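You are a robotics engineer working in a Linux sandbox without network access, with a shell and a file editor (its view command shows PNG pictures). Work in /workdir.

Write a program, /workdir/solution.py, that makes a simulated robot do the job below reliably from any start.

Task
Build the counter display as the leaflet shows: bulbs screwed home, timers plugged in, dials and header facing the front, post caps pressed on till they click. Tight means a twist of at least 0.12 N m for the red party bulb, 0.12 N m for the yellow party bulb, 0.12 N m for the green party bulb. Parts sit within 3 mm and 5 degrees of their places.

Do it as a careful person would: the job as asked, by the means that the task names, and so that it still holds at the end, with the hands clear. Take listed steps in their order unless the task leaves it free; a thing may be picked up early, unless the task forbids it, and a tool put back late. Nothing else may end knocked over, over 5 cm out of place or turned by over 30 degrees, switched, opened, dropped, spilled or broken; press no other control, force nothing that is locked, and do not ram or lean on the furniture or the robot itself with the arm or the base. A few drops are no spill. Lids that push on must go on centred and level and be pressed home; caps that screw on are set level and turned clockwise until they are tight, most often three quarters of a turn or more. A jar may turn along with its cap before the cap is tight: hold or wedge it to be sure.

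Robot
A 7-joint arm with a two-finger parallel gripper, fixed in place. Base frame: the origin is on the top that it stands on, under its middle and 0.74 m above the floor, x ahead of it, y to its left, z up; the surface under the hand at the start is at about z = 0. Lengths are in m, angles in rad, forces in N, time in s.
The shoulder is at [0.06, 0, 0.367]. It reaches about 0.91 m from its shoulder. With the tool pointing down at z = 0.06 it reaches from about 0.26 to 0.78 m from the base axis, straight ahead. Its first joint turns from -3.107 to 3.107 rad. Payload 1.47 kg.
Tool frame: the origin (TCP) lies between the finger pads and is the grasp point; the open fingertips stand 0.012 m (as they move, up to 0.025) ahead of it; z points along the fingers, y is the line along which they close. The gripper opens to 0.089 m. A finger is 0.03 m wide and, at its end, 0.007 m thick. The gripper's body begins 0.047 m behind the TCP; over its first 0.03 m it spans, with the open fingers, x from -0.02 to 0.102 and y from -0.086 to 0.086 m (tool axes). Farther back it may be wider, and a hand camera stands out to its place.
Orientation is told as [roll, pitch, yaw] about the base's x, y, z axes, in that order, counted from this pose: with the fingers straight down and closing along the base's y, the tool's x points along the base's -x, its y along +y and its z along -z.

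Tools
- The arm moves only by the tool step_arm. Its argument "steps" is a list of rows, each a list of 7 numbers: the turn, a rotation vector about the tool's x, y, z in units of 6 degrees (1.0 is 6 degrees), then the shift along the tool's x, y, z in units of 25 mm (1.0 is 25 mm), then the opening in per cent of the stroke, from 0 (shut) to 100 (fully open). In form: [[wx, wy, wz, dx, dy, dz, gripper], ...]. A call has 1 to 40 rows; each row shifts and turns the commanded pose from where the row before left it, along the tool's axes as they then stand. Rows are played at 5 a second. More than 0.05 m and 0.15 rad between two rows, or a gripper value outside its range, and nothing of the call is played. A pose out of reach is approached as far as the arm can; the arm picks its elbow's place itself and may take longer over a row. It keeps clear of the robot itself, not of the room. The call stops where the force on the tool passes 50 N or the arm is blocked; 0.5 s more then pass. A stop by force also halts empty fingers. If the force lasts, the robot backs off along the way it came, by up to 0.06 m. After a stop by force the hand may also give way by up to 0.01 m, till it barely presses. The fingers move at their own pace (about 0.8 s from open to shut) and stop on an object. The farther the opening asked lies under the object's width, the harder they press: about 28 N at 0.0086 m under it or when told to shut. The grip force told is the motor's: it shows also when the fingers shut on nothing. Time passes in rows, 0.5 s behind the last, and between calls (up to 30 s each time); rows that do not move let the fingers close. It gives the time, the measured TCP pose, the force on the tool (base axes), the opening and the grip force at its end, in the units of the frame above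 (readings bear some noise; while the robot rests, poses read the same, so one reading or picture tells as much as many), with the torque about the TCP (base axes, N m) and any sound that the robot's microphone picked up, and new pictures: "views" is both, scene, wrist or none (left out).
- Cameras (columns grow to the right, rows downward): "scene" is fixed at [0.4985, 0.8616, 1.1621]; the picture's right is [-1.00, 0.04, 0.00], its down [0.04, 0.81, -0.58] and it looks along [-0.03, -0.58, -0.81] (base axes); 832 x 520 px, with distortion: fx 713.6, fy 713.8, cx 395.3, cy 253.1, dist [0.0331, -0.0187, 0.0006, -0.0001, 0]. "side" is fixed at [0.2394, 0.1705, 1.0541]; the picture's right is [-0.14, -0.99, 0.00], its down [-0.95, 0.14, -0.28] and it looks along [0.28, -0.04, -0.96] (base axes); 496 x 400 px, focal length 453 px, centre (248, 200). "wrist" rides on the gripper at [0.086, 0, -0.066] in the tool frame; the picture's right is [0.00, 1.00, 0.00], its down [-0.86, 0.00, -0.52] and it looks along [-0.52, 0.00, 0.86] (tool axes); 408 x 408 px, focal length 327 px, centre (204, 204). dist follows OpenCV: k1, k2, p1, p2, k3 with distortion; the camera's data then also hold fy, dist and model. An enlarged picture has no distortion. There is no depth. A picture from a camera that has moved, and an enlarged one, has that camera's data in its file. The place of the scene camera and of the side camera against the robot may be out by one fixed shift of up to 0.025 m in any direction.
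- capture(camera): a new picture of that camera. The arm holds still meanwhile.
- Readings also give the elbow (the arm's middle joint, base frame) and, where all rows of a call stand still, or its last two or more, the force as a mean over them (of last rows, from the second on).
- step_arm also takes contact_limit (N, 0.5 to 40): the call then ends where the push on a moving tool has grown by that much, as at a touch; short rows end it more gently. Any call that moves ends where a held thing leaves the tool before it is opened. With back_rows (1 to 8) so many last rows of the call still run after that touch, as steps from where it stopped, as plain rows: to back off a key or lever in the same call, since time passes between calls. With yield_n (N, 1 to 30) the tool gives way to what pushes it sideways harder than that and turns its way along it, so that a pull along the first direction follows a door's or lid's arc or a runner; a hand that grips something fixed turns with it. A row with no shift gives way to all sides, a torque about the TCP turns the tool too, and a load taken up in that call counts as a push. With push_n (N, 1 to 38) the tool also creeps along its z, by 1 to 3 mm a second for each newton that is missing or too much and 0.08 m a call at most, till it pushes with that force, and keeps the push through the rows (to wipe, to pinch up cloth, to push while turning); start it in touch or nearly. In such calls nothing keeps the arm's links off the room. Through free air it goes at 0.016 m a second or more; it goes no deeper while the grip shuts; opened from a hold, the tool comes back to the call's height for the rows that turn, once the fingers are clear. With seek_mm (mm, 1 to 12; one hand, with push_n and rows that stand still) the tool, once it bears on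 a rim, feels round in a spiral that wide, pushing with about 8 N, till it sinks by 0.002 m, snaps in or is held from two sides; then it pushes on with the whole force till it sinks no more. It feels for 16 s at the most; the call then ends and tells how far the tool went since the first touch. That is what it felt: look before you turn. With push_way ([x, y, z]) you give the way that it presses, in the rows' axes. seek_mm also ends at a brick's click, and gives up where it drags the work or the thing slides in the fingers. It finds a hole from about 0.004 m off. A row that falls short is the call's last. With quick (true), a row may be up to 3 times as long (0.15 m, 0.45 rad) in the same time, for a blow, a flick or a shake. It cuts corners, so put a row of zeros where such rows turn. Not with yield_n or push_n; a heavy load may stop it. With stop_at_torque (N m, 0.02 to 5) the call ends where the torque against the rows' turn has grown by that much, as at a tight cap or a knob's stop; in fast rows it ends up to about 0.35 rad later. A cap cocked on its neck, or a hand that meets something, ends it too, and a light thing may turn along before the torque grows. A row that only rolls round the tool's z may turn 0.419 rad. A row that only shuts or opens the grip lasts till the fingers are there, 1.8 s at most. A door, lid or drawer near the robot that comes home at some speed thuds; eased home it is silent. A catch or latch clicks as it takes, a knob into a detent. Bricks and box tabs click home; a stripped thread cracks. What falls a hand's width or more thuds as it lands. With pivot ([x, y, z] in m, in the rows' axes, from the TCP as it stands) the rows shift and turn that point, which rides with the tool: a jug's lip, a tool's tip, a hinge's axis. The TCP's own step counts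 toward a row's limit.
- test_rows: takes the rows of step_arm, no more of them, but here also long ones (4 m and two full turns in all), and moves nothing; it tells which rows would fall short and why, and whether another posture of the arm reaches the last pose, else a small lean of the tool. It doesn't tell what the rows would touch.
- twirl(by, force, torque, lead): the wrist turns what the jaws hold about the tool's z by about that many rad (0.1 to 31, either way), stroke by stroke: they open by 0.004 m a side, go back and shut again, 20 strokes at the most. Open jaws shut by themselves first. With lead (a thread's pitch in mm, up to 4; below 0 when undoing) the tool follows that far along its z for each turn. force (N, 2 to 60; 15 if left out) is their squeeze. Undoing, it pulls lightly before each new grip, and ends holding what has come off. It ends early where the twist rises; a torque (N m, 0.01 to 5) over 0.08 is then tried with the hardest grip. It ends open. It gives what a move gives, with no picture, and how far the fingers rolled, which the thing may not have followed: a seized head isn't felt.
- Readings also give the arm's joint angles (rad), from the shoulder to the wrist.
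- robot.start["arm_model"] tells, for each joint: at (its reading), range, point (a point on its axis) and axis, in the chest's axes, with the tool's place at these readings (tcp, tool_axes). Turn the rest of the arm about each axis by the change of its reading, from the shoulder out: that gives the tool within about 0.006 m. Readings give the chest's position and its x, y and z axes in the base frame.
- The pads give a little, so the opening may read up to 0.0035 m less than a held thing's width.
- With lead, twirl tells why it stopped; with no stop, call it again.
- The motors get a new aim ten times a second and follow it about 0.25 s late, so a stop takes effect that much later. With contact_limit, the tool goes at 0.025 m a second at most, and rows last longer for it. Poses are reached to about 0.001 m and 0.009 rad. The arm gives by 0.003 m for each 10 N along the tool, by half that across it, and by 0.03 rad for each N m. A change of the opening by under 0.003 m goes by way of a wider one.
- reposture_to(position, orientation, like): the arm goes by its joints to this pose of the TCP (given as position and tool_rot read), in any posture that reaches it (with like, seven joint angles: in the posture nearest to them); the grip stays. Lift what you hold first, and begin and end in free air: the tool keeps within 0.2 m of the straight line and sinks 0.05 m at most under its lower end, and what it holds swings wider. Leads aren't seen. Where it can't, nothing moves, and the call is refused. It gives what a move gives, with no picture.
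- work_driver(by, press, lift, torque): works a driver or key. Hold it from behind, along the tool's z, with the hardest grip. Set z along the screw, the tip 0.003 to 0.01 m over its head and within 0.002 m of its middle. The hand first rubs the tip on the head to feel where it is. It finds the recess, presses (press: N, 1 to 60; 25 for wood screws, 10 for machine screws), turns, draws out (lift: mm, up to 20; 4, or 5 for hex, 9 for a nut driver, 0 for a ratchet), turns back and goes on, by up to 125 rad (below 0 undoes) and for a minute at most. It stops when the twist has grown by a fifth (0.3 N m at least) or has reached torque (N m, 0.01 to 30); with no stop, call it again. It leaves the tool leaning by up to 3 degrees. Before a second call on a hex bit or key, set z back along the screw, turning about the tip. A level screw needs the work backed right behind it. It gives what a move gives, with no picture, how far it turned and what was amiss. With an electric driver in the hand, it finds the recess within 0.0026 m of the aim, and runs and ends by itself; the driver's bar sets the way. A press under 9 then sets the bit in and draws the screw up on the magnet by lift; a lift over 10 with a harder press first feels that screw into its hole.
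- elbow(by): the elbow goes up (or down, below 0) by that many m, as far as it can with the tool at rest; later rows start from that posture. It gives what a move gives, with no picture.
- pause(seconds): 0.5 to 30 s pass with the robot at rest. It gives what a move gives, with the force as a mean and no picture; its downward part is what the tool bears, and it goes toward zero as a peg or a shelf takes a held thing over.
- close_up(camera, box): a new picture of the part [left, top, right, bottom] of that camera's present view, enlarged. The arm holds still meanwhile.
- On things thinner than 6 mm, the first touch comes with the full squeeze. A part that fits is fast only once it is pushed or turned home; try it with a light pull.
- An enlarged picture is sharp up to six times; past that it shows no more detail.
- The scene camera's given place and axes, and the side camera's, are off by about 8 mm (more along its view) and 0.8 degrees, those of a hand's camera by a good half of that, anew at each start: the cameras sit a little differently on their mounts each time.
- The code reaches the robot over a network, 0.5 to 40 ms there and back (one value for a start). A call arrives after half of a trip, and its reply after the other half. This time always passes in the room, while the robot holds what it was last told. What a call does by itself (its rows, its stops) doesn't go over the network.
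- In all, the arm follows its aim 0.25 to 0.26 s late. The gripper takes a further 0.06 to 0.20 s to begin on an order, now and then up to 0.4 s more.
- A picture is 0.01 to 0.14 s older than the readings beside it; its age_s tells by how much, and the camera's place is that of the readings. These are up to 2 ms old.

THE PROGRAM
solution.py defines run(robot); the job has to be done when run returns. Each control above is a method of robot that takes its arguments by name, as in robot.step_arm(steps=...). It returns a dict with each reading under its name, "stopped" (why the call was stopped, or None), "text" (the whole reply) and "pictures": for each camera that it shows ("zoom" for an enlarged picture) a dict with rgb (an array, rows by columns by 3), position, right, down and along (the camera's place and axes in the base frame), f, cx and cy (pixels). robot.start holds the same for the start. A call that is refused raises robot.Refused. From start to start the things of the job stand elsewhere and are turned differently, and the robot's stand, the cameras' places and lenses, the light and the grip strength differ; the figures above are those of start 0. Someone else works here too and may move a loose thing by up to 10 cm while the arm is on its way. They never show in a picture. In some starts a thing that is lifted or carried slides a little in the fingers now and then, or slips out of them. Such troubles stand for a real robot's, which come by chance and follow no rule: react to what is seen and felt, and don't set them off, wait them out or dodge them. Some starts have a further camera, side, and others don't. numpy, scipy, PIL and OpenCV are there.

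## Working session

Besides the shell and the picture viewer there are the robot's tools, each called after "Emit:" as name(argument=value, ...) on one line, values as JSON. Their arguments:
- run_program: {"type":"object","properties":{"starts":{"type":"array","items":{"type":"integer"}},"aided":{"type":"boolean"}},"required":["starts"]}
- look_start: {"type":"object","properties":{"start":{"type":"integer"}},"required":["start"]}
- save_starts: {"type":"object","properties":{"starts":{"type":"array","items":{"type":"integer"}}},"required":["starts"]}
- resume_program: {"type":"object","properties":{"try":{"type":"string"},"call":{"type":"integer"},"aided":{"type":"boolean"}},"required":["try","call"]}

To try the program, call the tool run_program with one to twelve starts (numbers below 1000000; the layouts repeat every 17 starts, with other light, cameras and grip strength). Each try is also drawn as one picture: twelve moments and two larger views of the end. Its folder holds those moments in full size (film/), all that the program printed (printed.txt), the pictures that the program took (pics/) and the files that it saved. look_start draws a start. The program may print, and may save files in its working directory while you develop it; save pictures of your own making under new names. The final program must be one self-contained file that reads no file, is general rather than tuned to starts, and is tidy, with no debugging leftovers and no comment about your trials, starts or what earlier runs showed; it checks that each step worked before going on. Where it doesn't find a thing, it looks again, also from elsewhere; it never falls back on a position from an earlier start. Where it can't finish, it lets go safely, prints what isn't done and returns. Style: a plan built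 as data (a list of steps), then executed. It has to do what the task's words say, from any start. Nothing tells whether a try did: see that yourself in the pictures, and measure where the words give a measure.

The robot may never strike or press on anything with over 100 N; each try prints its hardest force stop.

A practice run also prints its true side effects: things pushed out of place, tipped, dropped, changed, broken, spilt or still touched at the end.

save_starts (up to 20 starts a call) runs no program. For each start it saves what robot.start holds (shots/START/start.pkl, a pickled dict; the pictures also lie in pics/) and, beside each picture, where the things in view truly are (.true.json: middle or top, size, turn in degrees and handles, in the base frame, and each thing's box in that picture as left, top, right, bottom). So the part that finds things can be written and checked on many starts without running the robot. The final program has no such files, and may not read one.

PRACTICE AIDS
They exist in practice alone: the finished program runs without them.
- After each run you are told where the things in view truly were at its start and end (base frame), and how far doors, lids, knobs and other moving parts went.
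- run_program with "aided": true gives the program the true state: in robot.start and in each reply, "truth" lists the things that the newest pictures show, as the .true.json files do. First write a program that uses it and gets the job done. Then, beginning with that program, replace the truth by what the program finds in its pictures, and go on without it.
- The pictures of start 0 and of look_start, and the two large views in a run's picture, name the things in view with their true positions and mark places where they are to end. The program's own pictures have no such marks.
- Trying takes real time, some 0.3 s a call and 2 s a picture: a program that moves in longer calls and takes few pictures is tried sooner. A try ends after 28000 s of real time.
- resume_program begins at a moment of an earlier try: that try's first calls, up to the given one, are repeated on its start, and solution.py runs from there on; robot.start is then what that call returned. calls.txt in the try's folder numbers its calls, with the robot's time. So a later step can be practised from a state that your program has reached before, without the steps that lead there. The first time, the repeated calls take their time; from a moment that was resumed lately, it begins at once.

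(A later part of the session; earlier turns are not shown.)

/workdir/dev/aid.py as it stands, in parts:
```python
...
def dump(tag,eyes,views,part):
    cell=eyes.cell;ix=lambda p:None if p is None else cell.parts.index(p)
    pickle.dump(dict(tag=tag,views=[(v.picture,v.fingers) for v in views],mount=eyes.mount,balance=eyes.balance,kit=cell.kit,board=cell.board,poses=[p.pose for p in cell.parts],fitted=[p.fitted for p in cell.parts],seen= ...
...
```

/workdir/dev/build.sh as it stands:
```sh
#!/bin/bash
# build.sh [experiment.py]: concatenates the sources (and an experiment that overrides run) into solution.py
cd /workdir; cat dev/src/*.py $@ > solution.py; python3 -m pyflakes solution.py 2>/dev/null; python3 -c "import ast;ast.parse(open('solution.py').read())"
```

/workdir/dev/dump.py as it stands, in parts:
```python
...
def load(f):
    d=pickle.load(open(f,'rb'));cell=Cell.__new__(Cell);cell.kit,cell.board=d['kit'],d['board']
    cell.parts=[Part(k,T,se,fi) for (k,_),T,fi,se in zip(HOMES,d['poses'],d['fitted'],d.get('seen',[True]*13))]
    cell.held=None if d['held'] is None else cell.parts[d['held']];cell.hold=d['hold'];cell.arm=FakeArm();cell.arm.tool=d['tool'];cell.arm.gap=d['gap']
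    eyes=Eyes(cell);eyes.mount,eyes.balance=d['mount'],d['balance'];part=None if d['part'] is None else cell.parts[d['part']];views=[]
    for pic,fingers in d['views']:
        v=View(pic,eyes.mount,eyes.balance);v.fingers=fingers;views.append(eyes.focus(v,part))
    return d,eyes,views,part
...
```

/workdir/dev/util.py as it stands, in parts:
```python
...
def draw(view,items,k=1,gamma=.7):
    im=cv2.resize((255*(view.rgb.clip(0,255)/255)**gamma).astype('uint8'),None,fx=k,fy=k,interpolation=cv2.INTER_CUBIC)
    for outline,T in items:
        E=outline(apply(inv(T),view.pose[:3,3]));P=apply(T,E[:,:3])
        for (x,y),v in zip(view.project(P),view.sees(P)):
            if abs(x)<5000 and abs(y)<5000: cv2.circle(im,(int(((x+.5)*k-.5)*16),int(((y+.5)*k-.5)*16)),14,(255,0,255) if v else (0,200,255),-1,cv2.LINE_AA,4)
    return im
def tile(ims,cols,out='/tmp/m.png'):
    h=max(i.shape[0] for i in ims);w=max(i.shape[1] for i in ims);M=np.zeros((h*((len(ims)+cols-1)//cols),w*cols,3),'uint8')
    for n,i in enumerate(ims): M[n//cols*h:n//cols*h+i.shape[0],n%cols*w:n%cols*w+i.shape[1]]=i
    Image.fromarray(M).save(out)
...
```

```bash
cd /workdir && python3 dev/brief.py 20:14 | grep -v "torque grew" | cut -c1-170 | head -130
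```

```text
##### /workdir/runs/020_start14
== screw in the red bulb call 20 t=74
 touch 36 foot [-71.2 4.1 58.6] goal [-72. 5. 56.5] F [ 0. -0.7 0.5]
== screw in the yellow bulb call 76 t=184
 touch 96 foot [ 0.2 5.3 59. ] goal [ 0. 5. 56.5] F [0.2 0.5 0.1]
 stroke 110 twist 0.00 F [-1.3 -6.3 1.6] gap 44.1 q7 1.82 tcp [ 1. 4.7 104.2] [0.088]
 stroke 114 twist -0.01 F [ 0. -6.8 0. ] gap 44.4 q7 1.82 tcp [ 1.5 4.6 104. ] [0.087]
 stroke 118 twist -0.02 F [-0.2 -7.8 1.3] gap 43.4 q7 1.82 tcp [ 0.4 4.6 103.6] [0.086]
== screw in the green bulb call 136 t=296
 touch 151 foot [71.5 5.1 59.6] goal [72. 5. 56.5] F [-1.4 -0.7 -0.2]
 stroke 168 twist 0.04 F [-6.3 -5.8 -0.4] gap 44.1 q7 1.69 tcp [ 72. 2.7 103.5] [0.088]
 stroke 172 twist 0.01 F [-4.3 -8.2 0.6] gap 44.3 q7 1.70 tcp [ 73. 2.3 104.2] [0.087]
 stroke 180 twist 0.00 F [-7.1 -5.2 1.5] gap 44.3 q7 1.70 tcp [ 72.5 2.5 104.8] [0.084]
 confirm 196 True views 2 0.86 err [-0.8 0.7 -0.4] yaw - tilt 2.6/0 true off [ 0.6 -2.5 0.5] sup 0.71 n 101
== plug in the right timer call 216 t=446
 ~moved 220 reposture_to t=456 dial timer [361. 15. 40.] -> [299. 43. 37.] yaw -90.0 -100.0 tilt 71 tcp [361. 14. 117.]
 ~moved 221 capture t=456 dial timer [299. 43. 37.] -> [293. 45. 36.] yaw -100.0 -101.0 tilt 85 tcp [361. 14. 117.]
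 spot 221 dial timer False err [ 67.3 -29.4 3.5] yaw 12 tilt 1.2/85 sup 0.23 n 23
 spot 221 dial timer False err [ 67.3 -29.4 3.5] yaw 12 tilt 1.2/85 sup 0.23 n 23
 ~moved 222 reposture_to t=474 dial timer [293. 45. 36.] -> [291. 45. 35.] yaw -101.0 113.0 tilt 90 tcp [387. -58. 160.]
 study 225 dial timer False err [ 85.8 -80.6 -4.5] yaw -101 tilt 40.5/90 sup 0.17 n 34
 study 229 dial timer False err [94. 11.7 6. ] yaw 158 tilt 84.1/90 sup 0.17 n 31
 find 221 dial timer False err [94. 11.7 6. ] yaw 158 tilt 84.1/90 cpu 53.4
 spot 232 dial timer False err [ 69.3 -29.4 4.5] yaw 158 tilt 1.2/90 sup 0.13 n 13
 choose 238 lean 30 seat 90 roll 0 w 32 stopover [-158. 190. 53.] tilt 89
 ~refused 246 reposture_to it found no way there; nothing moved
plug in the right timer: the arm cannot go there: it found no way there; nothing moved
 touch 250 foot [316.8 37.2 32.9] goal [317.5 37.1 22.7] F [-0.2 0.3 0.5]
plug in the right timer: it lies badly in the hand
 choose 254 lean 32 seat 90 roll 0 w 32 stopover [-158. 190. 53.] tilt 89
 ~refused 262 reposture_to it found no way there; nothing moved
plug in the right timer: the arm cannot go there: it found no way there; nothing moved
 touch 266 foot [315.8 37.3 34.6] goal [315.7 37.6 24.2] F [-1.1 0.1 0.6]
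plug in the right timer: it lies badly in the hand
 choose 270 lean 31 seat 90 roll 0 w 32 stopover [-158. 190. 53.] tilt 89
 spot 273 dial timer True err [-1.7 -3.9 -1.1] yaw 152 tilt 88.9/90 sup 0.72 n 56
 ~refused 278 reposture_to it found no way there; nothing moved
plug in the right timer: the arm cannot go there: it found no way there; nothing moved
 touch 282 foot [315.3 34.8 34.2] goal [314.4 35. 23.4] F [ 0.2 0. -0.6]
plug in the right timer: it lies badly in the hand
 choose 286 lean 30 seat 90 roll 0 w 32 stopover [-158. 190. 53.] tilt 89
 spot 289 dial timer True err [-1.6 -2.1 -1. ] yaw -127 tilt 90.1/90 sup 0.73 n 57
 ~refused 294 reposture_to it found no way there; nothing moved
plug in the right timer: the arm cannot go there: it found no way there; nothing moved
 touch 298 foot [315.6 36.2 34.8] goal [314.5 36.7 24.1] F [0. 0.6 0. ]
== slot in the red ticket call 300 t=694
 spot 306 red price ticket True err [-2.5 0.9 -0.2] yaw 0 tilt 1.0/0 sup 1.00 n 58
 plinth [ 0.2 -1.7] sup 0.85 n 56
 touch 316 foot [-70.3 -66.2 45.8] goal [-79.7 -66. 46.2] F [ 0.7 -0.7 0.2]
 touch 317 foot [-70.3 -66.5 45.8] goal [-79.7 -66. 46.2] F [ 0.9 -0.8 0.2]
 touch 318 foot [-68.8 -65.8 40.5] goal [-68.8 -66. 40.2] F [-0.8 -0.2 0.5]
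== slot in the yellow ticket call 326 t=741
 hold 353 foot shift [0. 0. 0.] turn [0. 0. 0.] err [-0.6 -1.7 0.5] yaw 0 tilt 14.4/15 sup 1.00 n 11
 touch 366 foot [-244.9 182.7 9.2] goal [-244.3 182.9 -1.3] F [ 0.1 -0.4 0.5]
slot in the yellow ticket: it lies badly in the hand
 ~heard 379 reposture_to thud
 ~stopped 379 reposture_to the held thing left the tool; the commanded pose is now the measured one
 ~moved 379 reposture_to t=862 yellow price ticket [-246. 183. 167.] -> [-112. 112. 11.] yaw -90.0 -91.0 tilt 90 tcp [ 7. -57. 165.]
slot in the yellow ticket: the part has left the fingers
 spot 382 yellow price ticket False err [ 115.6 -172.8 133.8] yaw 0 tilt 14.0/90 sup 0.14 n 8
 find 382 yellow price ticket False err [ 115.6 -172.8 133.8] yaw 0 tilt 14.0/90 cpu 0.0
 spot 384 yellow price ticket False err [ 115.6 -172.8 133.8] yaw 0 tilt 14.0/90 sup 0.45 n 26
 find 384 yellow price ticket False err [ 115.6 -172.8 133.8] yaw 0 tilt 14.0/90 cpu 0.0
 spot 387 yellow price ticket False err [ 115.6 -172.8 133.8] yaw 0 tilt 14.0/90 sup 0.05 n 3
 find 387 yellow price ticket False err [ 115.6 -172.8 133.8] yaw 0 tilt 14.0/90 cpu 0.0
 spot 392 yellow price ticket False err [ 115.6 -172.8 133.8] yaw 0 tilt 14.0/90 sup 0.02 n 1
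slot in the yellow ticket: there is no way to take hold of it
slot in the yellow ticket: there is no way to take hold of it
slot in the yellow ticket: there is no way to take hold of it
 spot 404 yellow price ticket True err [-0.9 0.2 -2.5] yaw 1 tilt 91.2/90 sup 0.98 n 57
slot in the yellow ticket: there is no way to take hold of it
 spot 406 yellow price ticket True err [-0.9 0.1 -2.5] yaw 1 tilt 91.6/90 sup 0.97 n 56
slot in the yellow ticket: there is no way to take hold of it
== slot in the green ticket call 406 t=939
 hold 419 foot shift [ 0.3 -0.1 -0.1] turn [ 0.1 3.3 -0.1] err [-1.1 -1.2 -0.1] yaw 0 tilt 14.1/14 sup 1.00 n 25
 touch 423 foot [ 75.7 -67.9 46.8] goal [ 64.3 -66. 46.2] F [-0.9 -0.1 -0.3]
 touch 424 foot [ 74.2 -68. 46.3] goal [ 64.3 -66. 46.2] F [-2.7 0.2 -0.8]
 touch 425 foot [ 72.9 -68. 46.6] goal [ 64.3 -66. 46.2] F [-1.5 -0.1 -0.1]
 touch 426 foot [ 72.8 -68.1 46.4] goal [ 64.3 -66. 46.2] F [-0.1 -0.7 0.6]
 touch 427 foot [ 73.2 -68.1 42.5] goal [ 74.2 -66. 40.2] F [-2.6 -0.1 -0.2]
 touch 428 foot [ 73.2 -68. 41.6] goal [ 74.2 -66. 38. ] F [-3.5 -4.3 -1.7]
 touch 434 foot [-244.2 40.7 17.9] goal [-243.8 42. -1.2] F [ 1. -0.4 -0.2]
 ~moved 435 step_arm t=988 green price ticket [-246. 43. 36.] -> [-245. 44. 27.] yaw -90.0 -89.0 tilt 0 tcp [-246. 48. 56.]
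slot in the green ticket: it does not find its groove
 spot 442 green price ticket False err [-0.8 -2.2 8.9] yaw -1 tilt 3.7/0 sup 0.36 n 21
 spot 442 green price ticket False err [-0.8 -2.2 8.9] yaw -1 tilt 3.7/0 sup 0.36 n 21
 spot 455 green price ticket True err [-0.7 3. -0.2] yaw 180 tilt 0.4/0 sup 0.98 n 47
 hold 462 foot shift [0. 0. 0.] turn [ 0. 0. -0.] err [-1. -2.5 1.5] yaw 180 tilt 14.0/14 sup 0.00 n 0
 hold 472 foot shift [0. 0. 0.] turn [ 0. 0. -0.] err [-1.2 -2.3 1.6] yaw 179 tilt 14.2/14 sup 1.00 n 6
 hold 478 foot shift [0. 0. 0.] turn [ 0. 0. -0.] err [-0.7 -2. 0.5] yaw 180 tilt 14.3/14 sup 0.17 n 1
 touch 480 foot [ 74.6 -65.6 51.1] goal [ 75.3 -66. 46.2] F [ 0.2 -0.3 0.2]
 touch 482 foot [ 76.1 -64.2 51.3] goal [ 75.3 -65. 46.2] F [0.3 0.4 0.3]
 touch 484 foot [ 74.9 -68. 49.1] goal [ 75.3 -67. 46.2] F [-1.3 -1. 0.7]
 touch 486 foot [ 75.7 -64.7 51.5] goal [ 75.3 -66. 46.2] F [-0.1 0.4 0.6]
 touch 488 foot [ 68.4 -66.3 55.2] goal [ 64.3 -66. 55.4] F [-0.7 -1.3 -0.3]
 touch 489 foot [ 66.6 -65.7 56. ] goal [ 64.3 -66. 55.4] F [-1.2 -1.1 1.6]
 touch 490 foot [ 66.3 -65.8 55.8] goal [ 64.3 -66. 55.4] F [-0.9 -0.2 2. ]
 touch 492 foot [ 68.5 -66.1 48. ] goal [ 67.8 -66. 38. ] F [ 0.4 0.1 -0.4]
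 touch 498 foot [-244. 47.3 10.3] goal [-244.3 47.3 -1.2] F [1.1 0.2 0.7]
slot in the green ticket: it does not find its groove
 touch 521 foot [ 75.5 -67. 47.3] goal [ 75.3 -66. 46.2] F [-1.1 -1.5 0. ]
 touch 523 foot [ 74.9 -63.9 50.8] goal [ 75.3 -65. 46.2] F [0.2 0.2 0.7]
 touch 526 foot [ 76. -66.7 47.2] goal [ 64.3 -67. 46.2] F [-0.4 -0.2 0.6]
 touch 527 foot [ 76.1 -66.7 47.2] goal [ 64.3 -67. 46.2] F [-1.1 -0.5 -0.1]
 touch 528 foot [ 75.6 -66.8 43.9] goal [ 77.5 -67. 40.2] F [-1.3 0.2 1.5]
 touch 529 foot [ 74.8 -66.9 44.2] goal [ 77.5 -67. 38. ] F [-0.6 0.3 0.2]
 touch 535 foot [-245.6 46.1 10.1] goal [-244.8 46.2 -0.1] F [-0.8 -1.2 1.2]
slot in the green ticket: it does not find its groove
 ~slide 554 reposture_to green price ticket [-0.7 -0.7 3.3] tilt 14
 hold 556 foot shift [0. 0. 0.] turn [ 0. 0. -0.] err [-1.9 1.8 3.8] yaw 180 tilt 13.9/14 sup 0.20 n 1
 touch 559 foot [ 77. -64.9 48.4] goal [ 64.3 -66. 46.2] F [2.9 1.2 0. ]
 touch 560 foot [ 77.4 -64.9 48.1] goal [ 64.3 -66. 46.2] F [ 3.5 0.9 -0.2]
 touch 561 foot [ 76.1 -64.8 46.5] goal [ 78.8 -66. 40.2] F [1.7 1.3 0.2]
 touch 562 foot [ 75.9 -64.8 46.3] goal [ 78.8 -66. 38. ] F [0.3 0. 0. ]
 touch 567 foot [-244.9 46.5 21.4] goal [-246. 46.8 19.8] F [-0.9 -0.3 0.5]
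 touch 568 foot [-244.7 46.5 21.4] goal [-246. 46.8 -0.2] F [0.4 1.1 1.2]
 ~moved 569 step_arm t=1264 green price ticket [-246. 47. 36.] -> [-247. 31. 17.] yaw -89.0 -90.0 tilt 111 tcp [-246. 34. 65.]
slot in the green ticket: it does not find its groove
 spot 574 green price ticket False err [ 1. 14.2 22.4] yaw -179 tilt 2.4/111 sup 0.26 n 15
 spot 574 green price ticket False err [ 1. 14.2 22.4] yaw -179 tilt 2.4/111 sup 0.26 n 15
 spot 585 green price ticket True err [-1.4 -0.3 -3.3] yaw 180 tilt 66.3/111 sup 1.00 n 58
 spot 585 post cap False err [-0.8 0.4 -0.1] yaw 1 tilt 1.3/0 sup 1.00 n 19
slot in the green ticket: there is no way to take hold of it
 spot 587 green price ticket True err [-1.6 -0.2 -3.4] yaw 180 tilt 66.2/111 sup 1.00 n 58
 spot 587 grooved post True err [-2.3 0.2 -0.5] yaw 0 tilt 0.7/0 sup 0.89 n 64
slot in the green ticket: there is no way to take hold of it
 spot 589 green price ticket True err [-1.6 -0.3 -3.5] yaw 180 tilt 66.4/111 sup 1.00 n 58
 spot 589 grooved post True err [-2.6 -0. -0.5] yaw 0 tilt 0.9/0 sup 0.90 n 65
slot in the green ticket: there is no way to take hold of it
== stand up the right post call 612 t=1354
```

```bash
cd /workdir && python3 dev/brief.py 20:13 20:2| grep -v "torque grew" | cut -c1-170 | uniq | head -130; grep -h " tight" runs/020_*/printed.txt | cut -c1-140
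```

```text
##### /workdir/runs/020_start13
== screw in the red bulb call 30 t=145
== screw in the yellow bulb call 85 t=248
 stroke 127 twist 0.06 F [-0.8 6.7 0.4] gap 44.1 q7 1.32 tcp [ -1. 3.4 104.1] [0.086]
 confirm 145 True views 1 0.75 err [ 1.2 1. -1.6] yaw - tilt 1.9/0 true off [-0. -0.2 0.5] sup 0.97 n 67
== screw in the green bulb call 145 t=358
 hold 157 foot shift [ 1.9 -2.7 -0.4] turn [ 2.6 -0.2 0. ] err [-0.2 0.3 0.2] yaw - tilt 2.8/3 sup 0.78 n 114
 confirm 200 True views 1 0.86 err [ 1.6 0.7 -1. ] yaw - tilt 2.5/0 true off [-0. 0.2 0.5] sup 0.88 n 61
== slot in the red ticket call 242 t=542
slot in the red ticket: there is no free way
 touch 253 foot [-247.4 114.7 9. ] goal [-246.6 115. -1.1] F [ 0.1 -0.7 0.4]
== slot in the yellow ticket call 255 t=570
 touch 271 foot [ 4.1 -66. 46. ] goal [ -7.7 -66. 46.2] F [-0.1 0.4 -0.3]
 touch 272 foot [ -0.2 -66.1 47.4] goal [ -7.7 -66. 46.2] F [ 0.3 -0.7 0.4]
== stand up the left post call 302 t=666
 hold 316 foot shift [-2.2 0.3 2.6] turn [-0.2 -1.8 -0. ] err [ 0.3 -0.4 -2.9] yaw -1 tilt 1.9/0 sup 0.82 n 83
 sunk 321 38.2 of 35.0
 confirm 328 True views 2 0.49 err [ 0.8 -0. -1.2] yaw -2 tilt 0.2/0 true off [-0.7 -0.2 0.5] sup 0.84 n 147
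== slide in the header call 351 t=757
 spot 356 header board True err [-0.1 5.8 -0. ] yaw 0 tilt 0.2/0 sup 0.97 n 63
 spot 362 header board True err [ 0.2 5.7 -0. ] yaw 0 tilt 0.1/0 sup 0.94 n 61
slide in the header: the part is stuck
 spot 390 header board True err [ -0.5 -42.8 0.2] yaw 0 tilt 3.5/3 sup 0.79 n 45
 spot 396 header board True err [ -1.9 -73.8 0.1] yaw 0 tilt 4.6/3 sup 0.88 n 45
 spot 402 header board True err [ -1.7 -73.8 0.1] yaw 0 tilt 4.6/3 sup 0.86 n 31
 ~moved 405 step_arm t=862 header board [-393. 90. 74.] -> [-396. 90. 114.] yaw 0.0 0.0 tilt 5 tcp [-392. 15. 170.]
 ~moved 406 step_arm t=868 header board [-396. 90. 114.] -> [-395. 91. 162.] yaw 0.0 0.0 tilt 5 tcp [-391. 15. 218.]
 ~moved 407 reposture_to t=871 header board [-395. 91. 162.] -> [ 69. 66. 368.] yaw 0.0 -90.0 tilt 4 tcp [-11. 65. 418.]
 ~moved 408 step_arm t=872 header board [ 69. 66. 368.] -> [ 71. 65. 319.] yaw -90.0 -89.0 tilt 4 tcp [ -9. 64. 369.]
 ~moved 410 step_arm t=874 header board [ 71. 65. 319.] -> [ 71. 65. 300.] yaw -90.0 -90.0 tilt 4 tcp [ -9. 65. 351.]
 ~moved 411 step_arm t=876 header board [ 71. 65. 300.] -> [ 72. 67. 285.] yaw -90.0 -90.0 tilt 4 tcp [ -8. 66. 335.]
 ~moved 412 step_arm t=880 header board [ 72. 67. 285.] -> [ 63. 65. 286.] yaw -90.0 -90.0 tilt 4 tcp [-17. 65. 336.]
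 ~moved 413 step_arm t=881 header board [ 63. 65. 286.] -> [ 63. 66. 316.] yaw -90.0 -90.0 tilt 4 tcp [-17. 66. 366.]
 ~moved 414 step_arm t=887 header board [ 63. 66. 316.] -> [ 63. 66. 367.] yaw -90.0 -90.0 tilt 4 tcp [-17. 66. 417.]
 ~moved 415 reposture_to t=889 header board [ 63. 66. 367.] -> [-395. 90. 163.] yaw -90.0 0.0 tilt 4 tcp [-391. 15. 220.]
 ~moved 416 step_arm t=890 header board [-395. 90. 163.] -> [-394. 91. 114.] yaw 0.0 0.0 tilt 5 tcp [-390. 15. 170.]
 ~moved 417 step_arm t=892 header board [-394. 91. 114.] -> [-394. 90. 102.] yaw 0.0 0.0 tilt 5 tcp [-390. 14. 158.]
 touch 417 foot [-401.3 19.8 36.9] goal [-401.2 19.3 19.3] F [0.2 0.7 0.2]
 touch 418 foot [-401. 19.9 36.9] goal [-401.2 19.3 -0.7] F [ 0.4 -0.9 1.5]
 ~moved 420 step_arm t=895 header board [-391. 90. 102.] -> [-397. 91. 74.] yaw 0.0 0.0 tilt 2 tcp [-384. -1. 210.]
slide in the header: it does not find its groove
 spot 427 header board False err [ 2.6 -74.7 27.7] yaw 0 tilt 4.8/2 sup 0.42 n 15
 study 431 header board True err [ 85.9 -119.6 -64.9] yaw -90 tilt 88.4/2 sup 0.64 n 81
 find 427 header board True err [ 85.9 -119.6 -64.9] yaw -90 tilt 88.4/2 cpu 15.8
 spot 434 header board True err [ 85.6 -119.5 -58.3] yaw -90 tilt 88.5/2 sup 0.79 n 72
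slide in the header: there is no way to take hold of it
 spot 436 header board True err [ 86.3 -119.4 -56.4] yaw -90 tilt 89.9/2 sup 0.84 n 76
slide in the header: there is no way to take hold of it
 spot 438 header board True err [ 86.9 -119.2 -56. ] yaw -90 tilt 89.8/2 sup 0.79 n 72
slide in the header: there is no way to take hold of it
 spot 440 header board True err [ 86.9 -119.4 -55.5] yaw -90 tilt 89.6/2 sup 0.82 n 75
slide in the header: there is no way to take hold of it
== press on the left cap call 440 t=952
 ~moved 447 step_arm t=965 post cap [-310. -44. 18.] -> [-316. -44. 23.] yaw -90.0 -90.0 tilt 35 tcp [-313. -43. 59.]
 ~moved 448 step_arm t=967 post cap [-316. -44. 23.] -> [-309. -44. 18.] yaw -90.0 -90.0 tilt 0 tcp [-313. -43. 59.]
 spot 452 header board True err [ 93.2 -122.1 -52.8] yaw -90 tilt 89.5/2 sup 0.80 n 74
press on the left cap: the fingers did not close on the part
 hold 465 foot shift [ 2.3 0.7 -1.1] turn [-0.1 6.2 0. ] err [-0.8 -0.1 0.7] yaw 0 tilt 5.9/4 sup 0.70 n 44
 ~moved 475 step_arm t=1011 post cap [-120. 67. 213.] -> [-119. 65. 213.] yaw 91.0 91.0 tilt 0 tcp [-121. 66. 243.]
== press on the right cap call 485 t=1031
 hold 498 foot shift [ 1.3 -0.1 -1.2] turn [0. 8.2 0. ] err [-0.7 -0.4 0.6] yaw 0 tilt 8.2/0 sup 1.00 n 39
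 ~moved 507 step_arm t=1066 post cap [121. 68. 213.] -> [122. 66. 213.] yaw -90.0 -90.0 tilt 0 tcp [116. 66. 243.]
 NOT DONE ['slot in the red ticket', 'slide in the header'] [] calls 519 real 1266 cpu 388 pics 85
##### /workdir/runs/020_start2
== screw in the red bulb call 18 t=78
== screw in the yellow bulb call 73 t=187
 confirm 135 True views 2 0.41 err [-0.2 0.1 0.7] yaw - tilt 0.1/0 true off [ 0.2 -0. 0.5] sup 0.73 n 91
== screw in the green bulb call 135 t=306
 hold 152 foot shift [-2. -5.8 -0.7] turn [ 6. -2.5 -0.1] err [ 0.7 -0.4 -0.2] yaw - tilt 6.4/6 sup 0.67 n 94
 touch 160 foot [72.1 5.1 57.5] goal [72. 5. 56.5] F [0.6 1.2 0.8]
 confirm 202 True views 2 0.40 err [ 0.4 -0.6 0.4] yaw - tilt 0.8/0 true off [-0.1 0.1 0.5] sup 0.63 n 77
== plug in the left timer call 202 t=433
 ~stopped 211 reposture_to the held thing left the tool; the commanded pose is now the measured one
 ~moved 211 reposture_to t=457 dial timer [375. 140. 40.] -> [205. 119. 35.] yaw -45.0 -63.0 tilt 50 tcp [-92. 49. 208.]
 ~moved 211 reposture_to t=457 dial timer [360. 16. 80.] -> [375. 140. 40.] yaw -90.0 -45.0 tilt 0 tcp [-92. 49. 208.]
plug in the left timer: the part has left the fingers
 spot 214 dial timer False err [-296.3 -70.3 155.1] yaw -27 tilt 1.1/50 sup 0.38 n 12
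 study 219 dial timer False err [-333.5 -449.8 -10.6] yaw 61 tilt 89.7/50 sup 0.12 n 22
 study 226 dial timer False err [-192.6 -98.7 43.7] yaw -32 tilt 90.7/50 sup 0.39 n 26
 find 214 dial timer False err [-192.6 -98.7 43.7] yaw -32 tilt 90.7/50 cpu 63.6
 spot 228 dial timer False err [-296.3 -70.3 155.1] yaw -27 tilt 1.1/50 sup 0.32 n 13
 study 232 dial timer False err [ 46.1 -34.1 0.6] yaw -23 tilt 175.4/50 sup 0.18 n 24
 study 236 dial timer False err [-276.6 59.4 -4.4] yaw -117 tilt 45.0/50 sup 0.00 n 0
 find 228 dial timer False err [-276.6 59.4 -4.4] yaw -117 tilt 45.0/50 cpu 51.4
 spot 238 dial timer False err [-296.3 -70.3 155.1] yaw -27 tilt 1.1/50 sup 0.25 n 16
 find 238 dial timer False err [-296.3 -70.3 155.1] yaw -27 tilt 1.1/50 cpu 20.8
 spot 240 dial timer False err [-296.3 -70.3 155.1] yaw -27 tilt 1.1/50 sup 0.38 n 3
 study 244 dial timer False err [-163.9 -162.9 27.9] yaw 75 tilt 95.6/50 sup 0.28 n 42
 find 240 dial timer False err [-163.9 -162.9 27.9] yaw 75 tilt 95.6/50 cpu 33.8
 spot 246 dial timer False err [-296.3 -70.3 155.1] yaw -27 tilt 1.1/50 sup 0.00 n 0
 study 253 dial timer False err [-549.1 15.2 16.5] yaw 157 tilt 89.1/50 sup 0.17 n 25
 study 258 dial timer False err [-398.2 59.9 -1.2] yaw -126 tilt 47.8/50 sup 0.11 n 19
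 find 246 dial timer False err [-398.2 59.9 -1.2] yaw -126 tilt 47.8/50 cpu 51.9
 spot 261 dial timer False err [-296.3 -70.3 155.1] yaw -27 tilt 1.1/50 sup 0.00 n 0
 study 265 dial timer False err [-812.8 -81.3 -13.7] yaw -165 tilt 85.7/50 sup 0.20 n 28
 study 270 dial timer False err [-568.2 -190.6 -2.8] yaw 64 tilt 178.5/50 sup 0.24 n 29
 find 261 dial timer False err [-568.2 -190.6 -2.8] yaw 64 tilt 178.5/50 cpu 62.3
 spot 274 dial timer False err [-296.3 -70.3 155.1] yaw -27 tilt 1.1/50 sup 0.00 n 0
 study 278 dial timer False err [ -37.2 -163.9 -10.4] yaw 25 tilt 45.2/0 sup 0.11 n 22
 find 274 dial timer False err [ -37.2 -163.9 -10.4] yaw 25 tilt 45.2/0 cpu 40.3
 spot 280 dial timer False err [-296.3 -70.3 155.1] yaw -27 tilt 1.1/50 sup 0.00 n 0
 find 280 dial timer False err [-296.3 -70.3 155.1] yaw -27 tilt 1.1/50 cpu 5.4
== plug in the right timer call 301 t=953
 spot 304 dial timer False err [ 56.7 70.6 124.1] yaw 0 tilt 1.1/0 sup 0.43 n 9
 study 309 dial timer False err [ 21.1 -256.5 -21.4] yaw -101 tilt 87.9/0 sup 0.09 n 14
 find 304 dial timer False err [ 21.1 -256.5 -21.4] yaw -101 tilt 87.9/0 cpu 38.2
 spot 311 dial timer False err [ 56.7 70.6 124.1] yaw 0 tilt 1.1/0 sup 0.21 n 9
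 hold 328 foot shift [0. 0. 0.] turn [ 0. -0. -0.] err [-5. -1.4 2.4] yaw -4 tilt 0.3/23 sup 0.28 n 29
 touch 330 foot [147.5 -20.6 60. ] goal [148. -22. 50.] F [ 0.4 0.2 -0.1]
 touch 333 foot [149.5 -23.5 58.8] goal [148. -23.8 50. ] F [-0.3 -1.5 -0.1]
 touch 336 foot [147.8 -19.4 60.1] goal [148. -20.2 50. ] F [-0.5 -0.6 0. ]
 touch 339 foot [152.1 -21.9 53.6] goal [149.8 -22. 50. ] F [ 0.3 -4.2 -0.3]
 touch 342 foot [146.5 -22. 59.7] goal [146.2 -22. 50. ] F [0.3 0.6 1.4]
 touch 345 foot [147.8 -24.6 59.8] goal [148. -25.6 50. ] F [-0.7 0.3 0.4]
 touch 348 foot [147.4 -17.4 59.6] goal [148. -18.4 50. ] F [-1. -0.5 0.6]
 touch 354 foot [223.7 129.8 28.5] goal [223.7 129. 27.1] F [ 1.2 0.1 -1. ]
 touch 355 foot [224.5 130.1 28.2] goal [223.7 129. 7.1] F [ 2.3 1.2 -2.3]
 ~moved 356 step_arm t=1104 dial timer [210. 122. 49.] -> [214. 123. 35.] yaw -47.0 -60.0 tilt 50 tcp [183. 116. 65.]
plug in the right timer: it does not find its seat
plug in the right timer: the hand met something on its way to the part
 hold 390 foot shift [0. 0. 0.] turn [ 0. -0. -0.] err [-4.3 -0.1 0.1] yaw -6 tilt 0.1/22 sup 0.23 n 23
 touch 392 foot [147.9 -21.7 59.1] goal [148. -22. 50.] F [-0.4 -0.6 0.9]
 touch 395 foot [148.3 -23.3 59.1] goal [148. -23.8 50. ] F [ 1.1 -0.5 1.5]
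 touch 398 foot [148.7 -19.1 59.1] goal [148. -20.2 50. ] F [0.4 1. 0.8]
 touch 401 foot [150.3 -21.5 58.1] goal [149.8 -22. 50. ] F [-0.4 -2.7 2.5]
 touch 404 foot [146.2 -21.4 59.3] goal [146.2 -22. 50. ] F [0.5 0.8 0.3]
 touch 407 foot [148.5 -24.8 59.4] goal [148. -25.6 50. ] F [ 0.5 -0.6 0.3]
 touch 410 foot [147.8 -18.4 59.5] goal [148. -18.4 50. ] F [-0.5 0.2 0.7]
 touch 416 foot [231.9 135.5 29.3] goal [231.7 133.8 27.2] F [ 2.9 -1.8 -1.8]
 touch 417 foot [232. 135.4 29.3] goal [231.7 133.8 7.2] F [ 2.4 0.7 -2. ]
 tight 79 twist -0.22 F [-1.1  0.4  0.2] gap 44.2 q7 -0.74 tcp [-73.2   4.5 105.9] [0.083]
 tight 80 twist -0.16 F [ 0.   0.1 -0.1] gap 44.2 q7 -0.71 tcp [-73.2   4.5 105.9] [0.083]
 tight 139 twist -0.23 F [-0.5  0.7  0.6] gap 43.9 q7 -0.72 tcp [ -0.1   4.5 105.4] [0.083]
 tight 140 twist -0.18 F [-0.8  0.1 -0.1] gap 43.9 q7 -0.68 tcp [  0.7   4.6 105.7] [0.083]
 tight 194 twist -0.15 F [ 0.5 -1.4 -0.1] gap 44.2 q7 -0.70 tcp [ 72.8   5.3 105.3] [0.083]
 tight 195 twist -0.11 F [ 0.  -1.1  0.3] gap 44.2 q7 -0.65 tcp [ 72.1   5.2 105.5] [0.083]
 tight 70 twist -0.17 F [-1.6  1.8  0. ] gap 43.9 q7 -0.47 tcp [-71.8   5.1 105. ] [0.083]
 tight 71 twist -0.13 F [0.2 0.4 0.6] gap 43.9 q7 -0.45 tcp [-71.4   4.6 105. ] [0.083]
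 tight 130 twist -0.15 F [ 1.5  1.4 -0.4] gap 44.2 q7 -0.15 tcp [ -0.8   5.8 105.2] [0.083]
 tight 131 twist -0.21 F [-0.4 -0.4  0.1] gap 44.2 q7 -0.13 tcp [ -0.8   5.8 105.2] [0.083]
 tight 188 twist -0.21 F [-0.2  1.5 -0.3] gap 43.9 q7 -0.53 tcp [ 70.9   4.2 104.5] [0.083]
 tight 189 twist -0.18 F [-0.5  0.  -0.4] gap 43.9 q7 -0.50 tcp [ 70.9   4.3 104.5] [0.083]
 tight 67 twist -0.19 F [0.9 0.4 0.4] gap 44.4 q7 -0.74 tcp [-72.8   5.5 106.4] [0.083]
 tight 68 twist -0.20 F [ 0.8  0.5 -0.5] gap 44.4 q7 -0.71 tcp [-72.8   5.5 106.3] [0.083]
 tight 127 twist -0.22 F [-0.1  0.4  1.3] gap 44.1 q7 -0.51 tcp [  0.3   5.  105.8] [0.083]
 tight 128 twist -0.18 F [-0.2 -1.   0.3] gap 44.1 q7 -0.48 tcp [  0.3   5.  105.8] [0.083]
 tight 194 twist -0.15 F [ 0.  -0.6  0.6] gap 44.5 q7 -0.23 tcp [ 72.2   5.  105.5] [0.083]
 tight 195 twist -0.20 F [ 1.2  0.7 -0.1] gap 44.5 q7 -0.20 tcp [ 72.2   4.9 105.5] [0.083]
 tight 72 twist -0.13 F [ 1.1 -1.2  0.9] gap 44.5 q7 -0.68 tcp [-71.4   4.7 105.8] [0.083]
 tight 73 twist -0.21 F [ 0.5  0.6 -0.3] gap 44.5 q7 -0.61 tcp [-72.7   4.6 105.8] [0.083]
 tight 133 twist -0.17 F [ 0.   0.4 -0.2] gap 44.5 q7 -0.73 tcp [  0.5   4.7 105.4] [0.083]
 tight 134 twist -0.24 F [-1.6  0.1  0.1] gap 44.5 q7 -0.69 tcp [  0.4   4.6 105.4] [0.083]
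 tight 190 twist -0.18 F [-0.7  0.5 -0.8] gap 44.3 q7 -0.61 tcp [ 71.5   4.3 104.7] [0.083]
 tight 191 twist -0.18 F [-0.3  0.7  0.8] gap 44.1 q7 -0.43 tcp [ 71.8   4.2 104.7] [0.083]
```

```bash
cd /workdir && nproc; free -g | head -2; tail -60 runs/020_start2/printed.txt | cut -c1-170 | sed 's/  */ /g'; grep -h "confirm" -B0 runs/0*/printed.txt | wc -l; ls runs | tr '\n' ' '
```

```text
2
               total        used        free      shared  buff/cache   available
Mem:               3           0           3           0           0           3
 spot 426 dial timer False err [12.4 10.6 12.2] yaw 153 tilt 50.2/90 sup 0.21 n 21
 study 430 dial timer False err [ 90.4 -24.4 -2.9] yaw -137 tilt 88.3/90 sup 0.05 n 9
 find 426 dial timer False err [ 90.4 -24.4 -2.9] yaw -137 tilt 88.3/90 cpu 31.7
 spot 433 dial timer False err [12.4 10.6 12.2] yaw 153 tilt 50.2/90 sup 0.19 n 19
 study 437 dial timer True err [ 0. -0.3 0. ] yaw -151 tilt 89.6/90 sup 0.77 n 138
 find 433 dial timer True err [ 0. -0.3 0. ] yaw -151 tilt 89.6/90 cpu 25.5
 choose 439 lean 31 seat 90 roll 0 w 32 stopover [-158. 190. 53.] tilt 89
 spot 443 dial timer True err [ 1.7 -4.4 -1. ] yaw 152 tilt 88.0/90 sup 0.75 n 58
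 touch 450 foot [-158.3 192.3 48.4] goal [-158.2 191.2 42.9] F [ 0.3 -0.2 0.6]
 choose 454 lean 45 seat 45 roll 0 w 52 
 spot 460 dial timer True err [ 0.1 -0.3 -2. ] yaw 0 tilt 89.5/90 sup 0.90 n 91
 hold 468 foot shift [ 1.9 -0.1 -0.1] turn [ 0.1 2.6 -0. ] err [ 0.8 -0.9 -1.5] yaw 0 tilt 2.5/0 sup 0.92 n 58
 plinth [ 0.7 -1.3] sup 0.85 n 62
 sunk 472 18.2 of 19.0
 ~heard 480 step_arm snap
 confirm 484 True views 1 0.26 err [-0.4 -0.8 -0.5] yaw 0 tilt 0.8/0 true off [0.3 1.3 1. ] sup 0.75 n 76
== slot in the red ticket call 484 t=1372
 choose 488 lean 4 seat 0 roll 0 w 3 
 spot 492 red price ticket True err [-0.4 -0.3 -0.1] yaw 0 tilt 0.8/0 sup 0.89 n 42
 touch 502 foot [-73.5 -65.7 46.6] goal [-79.7 -66. 46.2] F [ 0.9 -0.2 0. ]
 sunk 505 9.2 of 9.2
 confirm 510 True views 1 0.48 err [ 0.3 -0.2 -0.4] yaw -2 tilt 2.0/0 true off [ 0.6 0. -0. ] sup 0.81 n 30
== slot in the yellow ticket call 510 t=1414
 choose 512 lean 20 seat 20 roll 0 w 50 
 spot 517 yellow price ticket True err [ 0.3 -1.8 -0.3] yaw 0 tilt 2.6/0 sup 0.94 n 45
 hold 524 foot shift [0. 0. 0.] turn [-0. 0. 0.] err [ 0.2 -1.2 -0.9] yaw 0 tilt 14.0/14 sup 1.00 n 16
 touch 527 foot [ 0.7 -66.2 46.6] goal [ 7.7 -66. 46.2] F [-1.1 0.5 -0.1]
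 sunk 530 10.1 of 9.2
 confirm 536 True views 1 0.30 err [ 0.4 -0.9 0.7] yaw 0 tilt 0.6/0 true off [-0.5 1.4 -0. ] sup 0.53 n 20
== slot in the green ticket call 536 t=1462
 choose 538 lean 22 seat 20 roll 0 w 50 
 spot 542 green price ticket True err [ 0.6 -1.9 -0.3] yaw 0 tilt 2.5/0 sup 0.88 n 42
 hold 549 foot shift [0. 0. 0.] turn [-0. 0. 0.] err [ 1.1 -1.3 -0.2] yaw 0 tilt 13.7/14 sup 1.00 n 19
 touch 552 foot [ 70.8 -66.6 46.5] goal [ 64.3 -66. 46.2] F [-1.8 -0.6 1.8]
 touch 553 foot [ 72.2 -66.3 41.4] goal [ 72.2 -66. 40.2] F [-2.2 -0.2 1. ]
 touch 554 foot [ 72. -66.2 41.6] goal [ 72.2 -66. 38. ] F [-2.3 -0.6 0.7]
 touch 560 foot [-247. 44.1 8.5] goal [-246.4 43.3 -1.2] F [-0.6 -0.7 1.1]
slot in the green ticket: it does not find its groove
 choose 564 lean 22 seat 20 roll 0 w 50 
 spot 568 green price ticket True err [ 0.7 -2.3 -0.7] yaw -1 tilt 3.5/0 sup 0.94 n 45
 hold 575 foot shift [ 0.8 -0.4 -1.4] turn [ 0.1 3.4 -0.1] err [-0.1 -2.5 -0.4] yaw 0 tilt 14.2/14 sup 0.98 n 49
 hold 580 foot shift [0. 0. 0.] turn [-0. 0. 0.] err [ 0.4 -2.3 -0.8] yaw 0 tilt 14.1/14 sup 1.00 n 14
 plinth [0. 0.] sup 0.00 n 0
slot in the green ticket: the plinth is not to be seen
 hold 590 foot shift [0. 0. 0.] turn [-0. 0. 0.] err [ 0.7 -2.4 -0.7] yaw 0 tilt 14.1/14 sup 0.86 n 12
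 plinth [0. 0.] sup 0.00 n 0
 hold 600 foot shift [0. 0. 0.] turn [-0. 0. 0.] err [ 0.8 -1.2 -0.4] yaw 0 tilt 14.1/14 sup 0.92 n 12
 plinth [0. 0.] sup 0.00 n 0
Traceback (most recent call last):
 File "solution.py", line 1229, in view
 view = View(self.arm.picture(box), self.mount, self.balance)
 ~~~~~~~~~~~~~~~~^^^^^
 File "solution.py", line 320, in picture
 picture = self.robot.capture(camera='wrist')['pictures']['wrist']
 ~~~~~~~~~~~~~~~~~~^^^^^^^^^^^^^^^^
 File "solution.py", line 1906, in call
 if self.n>MAXCALLS or time.time()-self.t0>MAXREAL: raise Runaway()
 ^^^^^^^^^^^^^^^
<run_path>.Runaway
 
157
002_start8 003_start7 003_start8 004_start2 005_start9 006_start4 007_start4 008_start9 009_start4 010_start0 010_start14 010_start3 010_start7 011_start14 012_start13 013_start9 014_start9 015_start9 016_start9 017_start14 017_start2 017_start3 017_start7 019_start14 019_start2 020_start13 020_start14 020_start2 020_start3 
```

```bash
cd /workdir && grep -h "~slide\|left the tool" runs/0*/printed.txt | cut -c1-140 | head -30; grep -c "" runs/020_start14/calls.txt; sed -n '326,382p' runs/020_start14/calls.txt | cut -c1-150
```

```text
  ~slide 186 step_arm post cap [ 1.1 -0.  50.3] tilt 0
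  ~slide 187 reposture_to post cap [-180.  -189.6  243.1] tilt 0
  ~slide 188 reposture_to post cap [ -0.3   0.5 -59.3] tilt 0
  ~slide 190 step_arm post cap [ -1.4   1.  -26.7] tilt 0
  ~slide 191 step_arm post cap [ 1.7 -2.  -1.7] tilt 0
  ~slide 192 step_arm post cap [ -1.7  -0.7 -13.3] tilt 0
  ~slide 139 reposture_to header board [ 4.2 -0.7  2.1] tilt 3
  ~slide 154 step_arm post cap [-0.1  1.3 48.7] tilt 0
  ~slide 155 reposture_to post cap [ 120.6 -112.2  244.6] tilt 0
  ~slide 156 reposture_to post cap [  0.6   0.5 -60.2] tilt 0
  ~slide 158 step_arm post cap [ -0.9   0.1 -26.6] tilt 0
  ~slide 159 step_arm post cap [-2.6  1.   1.9] tilt 0
  ~slide 160 step_arm post cap [  0.2  -2.1 -14.9] tilt 0
  ~slide 196 step_arm green price ticket [21.  -0.7 43.5] tilt 11
  ~slide 197 reposture_to green price ticket [-67.1  28.3 373.1] tilt 11
  ~slide 198 reposture_to green price ticket [ -53.     2.  -119.5] tilt 11
  ~slide 200 step_arm green price ticket [-10.9  -1.2 -20.7] tilt 11
  ~slide 201 step_arm green price ticket [ 2.9 -1.2 -0.9] tilt 11
  ~slide 202 step_arm green price ticket [ -7.4   2.5 -11.7] tilt 11
  ~stopped 67 reposture_to the held thing left the tool; the commanded pose is now the measured one
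<run_path>.Trouble: the arm was stopped on its way: the held thing left the tool; the commanded pose is now the measured one
  ~slide 22 step_arm dial timer [-1.7 -0.2 -5. ] tilt 0
  ~slide 27 reposture_to yellow party bulb [-0.2 -1.7 -1.9] tilt 5
  ~stopped 379 reposture_to the held thing left the tool; the commanded pose is now the measured one
  ~slide 554 reposture_to green price ticket [-0.7 -0.7  3.3] tilt 14
  ~stopped 211 reposture_to the held thing left the tool; the commanded pose is now the measured one
  ~slide 264 step_arm dial timer [ 3.4  0.2 -1.5] tilt 4
  ~slide 395 reposture_to header board [1.  0.  3.1] tilt 6
  ~slide 450 step_arm post cap [0.5 0.9 2.6] tilt 5
647
326 748.7 s step_arm
327 751.0 s reposture_to
328 752.0 s step_arm
329 752.0 s capture
330 755.5 s step_arm
331 757.1 s step_arm
332 759.3 s step_arm
333 765.1 s step_arm
334 767.2 s reposture_to
335 768.2 s step_arm
336 768.2 s capture
337 768.3 s close_up
338 772.9 s step_arm
339 774.3 s reposture_to
340 774.4 s capture
341 782.0 s reposture_to
342 782.9 s step_arm
343 783.0 s capture
344 787.9 s step_arm
345 789.4 s reposture_to
346 789.4 s capture
347 796.9 s reposture_to
348 797.9 s step_arm
349 797.9 s capture
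350 803.0 s step_arm
351 804.5 s reposture_to
352 804.5 s capture
353 812.3 s reposture_to
354 813.3 s step_arm
355 813.3 s capture
356 818.1 s step_arm
357 819.6 s reposture_to
358 819.7 s capture
359 829.6 s reposture_to
360 831.7 s step_arm
361 833.7 s step_arm
362 835.7 s step_arm
363 836.7 s step_arm
364 838.8 s step_arm
365 840.6 s test_rows
366 840.7 s test_rows
367 844.9 s step_arm
368 845.9 s reposture_to
369 847.1 s step_arm
370 847.2 s capture
371 850.5 s step_arm
372 852.2 s step_arm
373 854.5 s step_arm
374 859.6 s step_arm
375 861.9 s reposture_to
376 863.4 s step_arm
377 867.3 s reposture_to
378 867.4 s capture
379 874.3 s reposture_to
380 874.4 s capture
381 881.8 s step_arm
382 885.7 s reposture_to
```

```bash
cd /workdir && cat dev/util.py; ls runs/020_start2/*.pkl | xargs -n1 basename | tr '\n' ' '; ls runs/020_start2/pics | head -5; bash dev/build.sh
```

```text
import sys,pickle,time,json,glob; sys.path.insert(0,'/workdir')
from solution import *
from PIL import Image
np.set_printoptions(suppress=True,precision=2,linewidth=170)
def draw(view,items,k=1,gamma=.7):
    im=cv2.resize((255*(view.rgb.clip(0,255)/255)**gamma).astype('uint8'),None,fx=k,fy=k,interpolation=cv2.INTER_CUBIC)
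    for outline,T in items:
        E=outline(apply(inv(T),view.pose[:3,3]));P=apply(T,E[:,:3])
        for (x,y),v in zip(view.project(P),view.sees(P)):
            if abs(x)<5000 and abs(y)<5000: cv2.circle(im,(int(((x+.5)*k-.5)*16),int(((y+.5)*k-.5)*16)),14,(255,0,255) if v else (0,200,255),-1,cv2.LINE_AA,4)
    return im
def tile(ims,cols,out='/tmp/m.png'):
    h=max(i.shape[0] for i in ims);w=max(i.shape[1] for i in ims);M=np.zeros((h*((len(ims)+cols-1)//cols),w*cols,3),'uint8')
    for n,i in enumerate(ims): M[n//cols*h:n//cols*h+i.shape[0],n%cols*w:n%cols*w+i.shape[1]]=i
    Image.fromarray(M).save(out)
LAYOUT={**{s:(.4428,.0809,-135) for s in(0,1,5,8,9,16)},**{s:(.4074,.0452,-135) for s in(6,10,11)},**{s:(.256,.12,-90) for s in(2,4)},**{s:(.256,.32,-90) for s in(3,12,13,15)},7:(.256,-.18,-90),14:(.256,.02,-90)}
def true_kit(s):
    x,y,a=LAYOUT[s%17];return pose((x,y,0),a*DEG*Z)
d0005_spot0.pkl d0005_spot1.pkl d0005_spot2.pkl d0005_spot3.pkl d0005_spot4.pkl d0013_spot10.pkl d0013_spot11.pkl d0013_spot12.pkl d0013_spot5.pkl d0013_spot6.pkl d0013_spot7.pkl d0013_spot8.pkl d0013_spot9.pkl d0016_study12.pkl d0023_spot0.pkl d0030_hold0.pkl d0073_confirm0.pkl d0078_spot1.pkl d0083_spot1.pkl d0090_hold1.pkl d0133_confirm1.pkl d0140_spot2.pkl d0145_spot2.pkl d0152_hold2.pkl d0157_hold2.pkl d0200_confirm2.pkl d0207_spot3.pkl d0214_spot3.pkl d0216_study3.pkl d0223_study3.pkl d0228_spot3.pkl d0230_study3.pkl d0234_study3.pkl d0238_spot3.pkl d0240_spot3.pkl d0242_study3.pkl d0246_spot3.pkl d0249_study3.pkl d0256_study3.pkl d0261_spot3.pkl d0263_study3.pkl d0267_study3.pkl d0274_spot3.pkl d0276_study3.pkl d0280_spot3.pkl d0285_spot4.pkl d0292_hold4.pkl d0301_confirm4.pkl d0304_spot3.pkl d0306_study3.pkl d0311_spot3.pkl d0313_study3.pkl d0321_spot3.pkl d0328_hold3.pkl d0365_spot3.pkl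 d0371_spot3.pkl d0377_spot3.pkl d0383_spot3.pkl d0390_hold3.pkl d0426_spot3.pkl d0428_study3.pkl d0433_spot3.pkl d0435_study3.pkl d0443_spot3.pkl d0460_spot3.pkl d0468_hold3.pkl d0484_confirm3.pkl d0492_spot5.pkl d0510_confirm5.pkl d0517_spot6.pkl d0524_hold6.pkl d0536_confirm6.pkl d0542_spot7.pkl d0549_hold7.pkl d0568_spot7.pkl d0575_hold7.pkl d0580_hold7.pkl d0590_hold7.pkl d0600_hold7.pkl 000_scene.json
000_scene.png
000_side.json
000_side.png
000_wrist.json
```

```bash
cd /workdir/dev && cat > show.py <<'EOF'
"""show.py RUN_START dump... : tiles the views of dumps, with the believed outline"""
from dump import *
ims=[];r=sys.argv[1]
for n in sys.argv[2:]:
    for f in sorted(glob.glob('/workdir/runs/%s/d%04d_*.pkl'%(r,int(n))))[:1]:
        d,eyes,views,part=load(f)
        for v in views: ims.append(draw(v,[(part.kind.outline,part.pose)] if part else []))
tile(ims,min(4,len(ims)))
EOF
python3 show.py 020_start2 214 228 238 240 246 261 274 304 311 321 328 426
```

```text
(no output)
```

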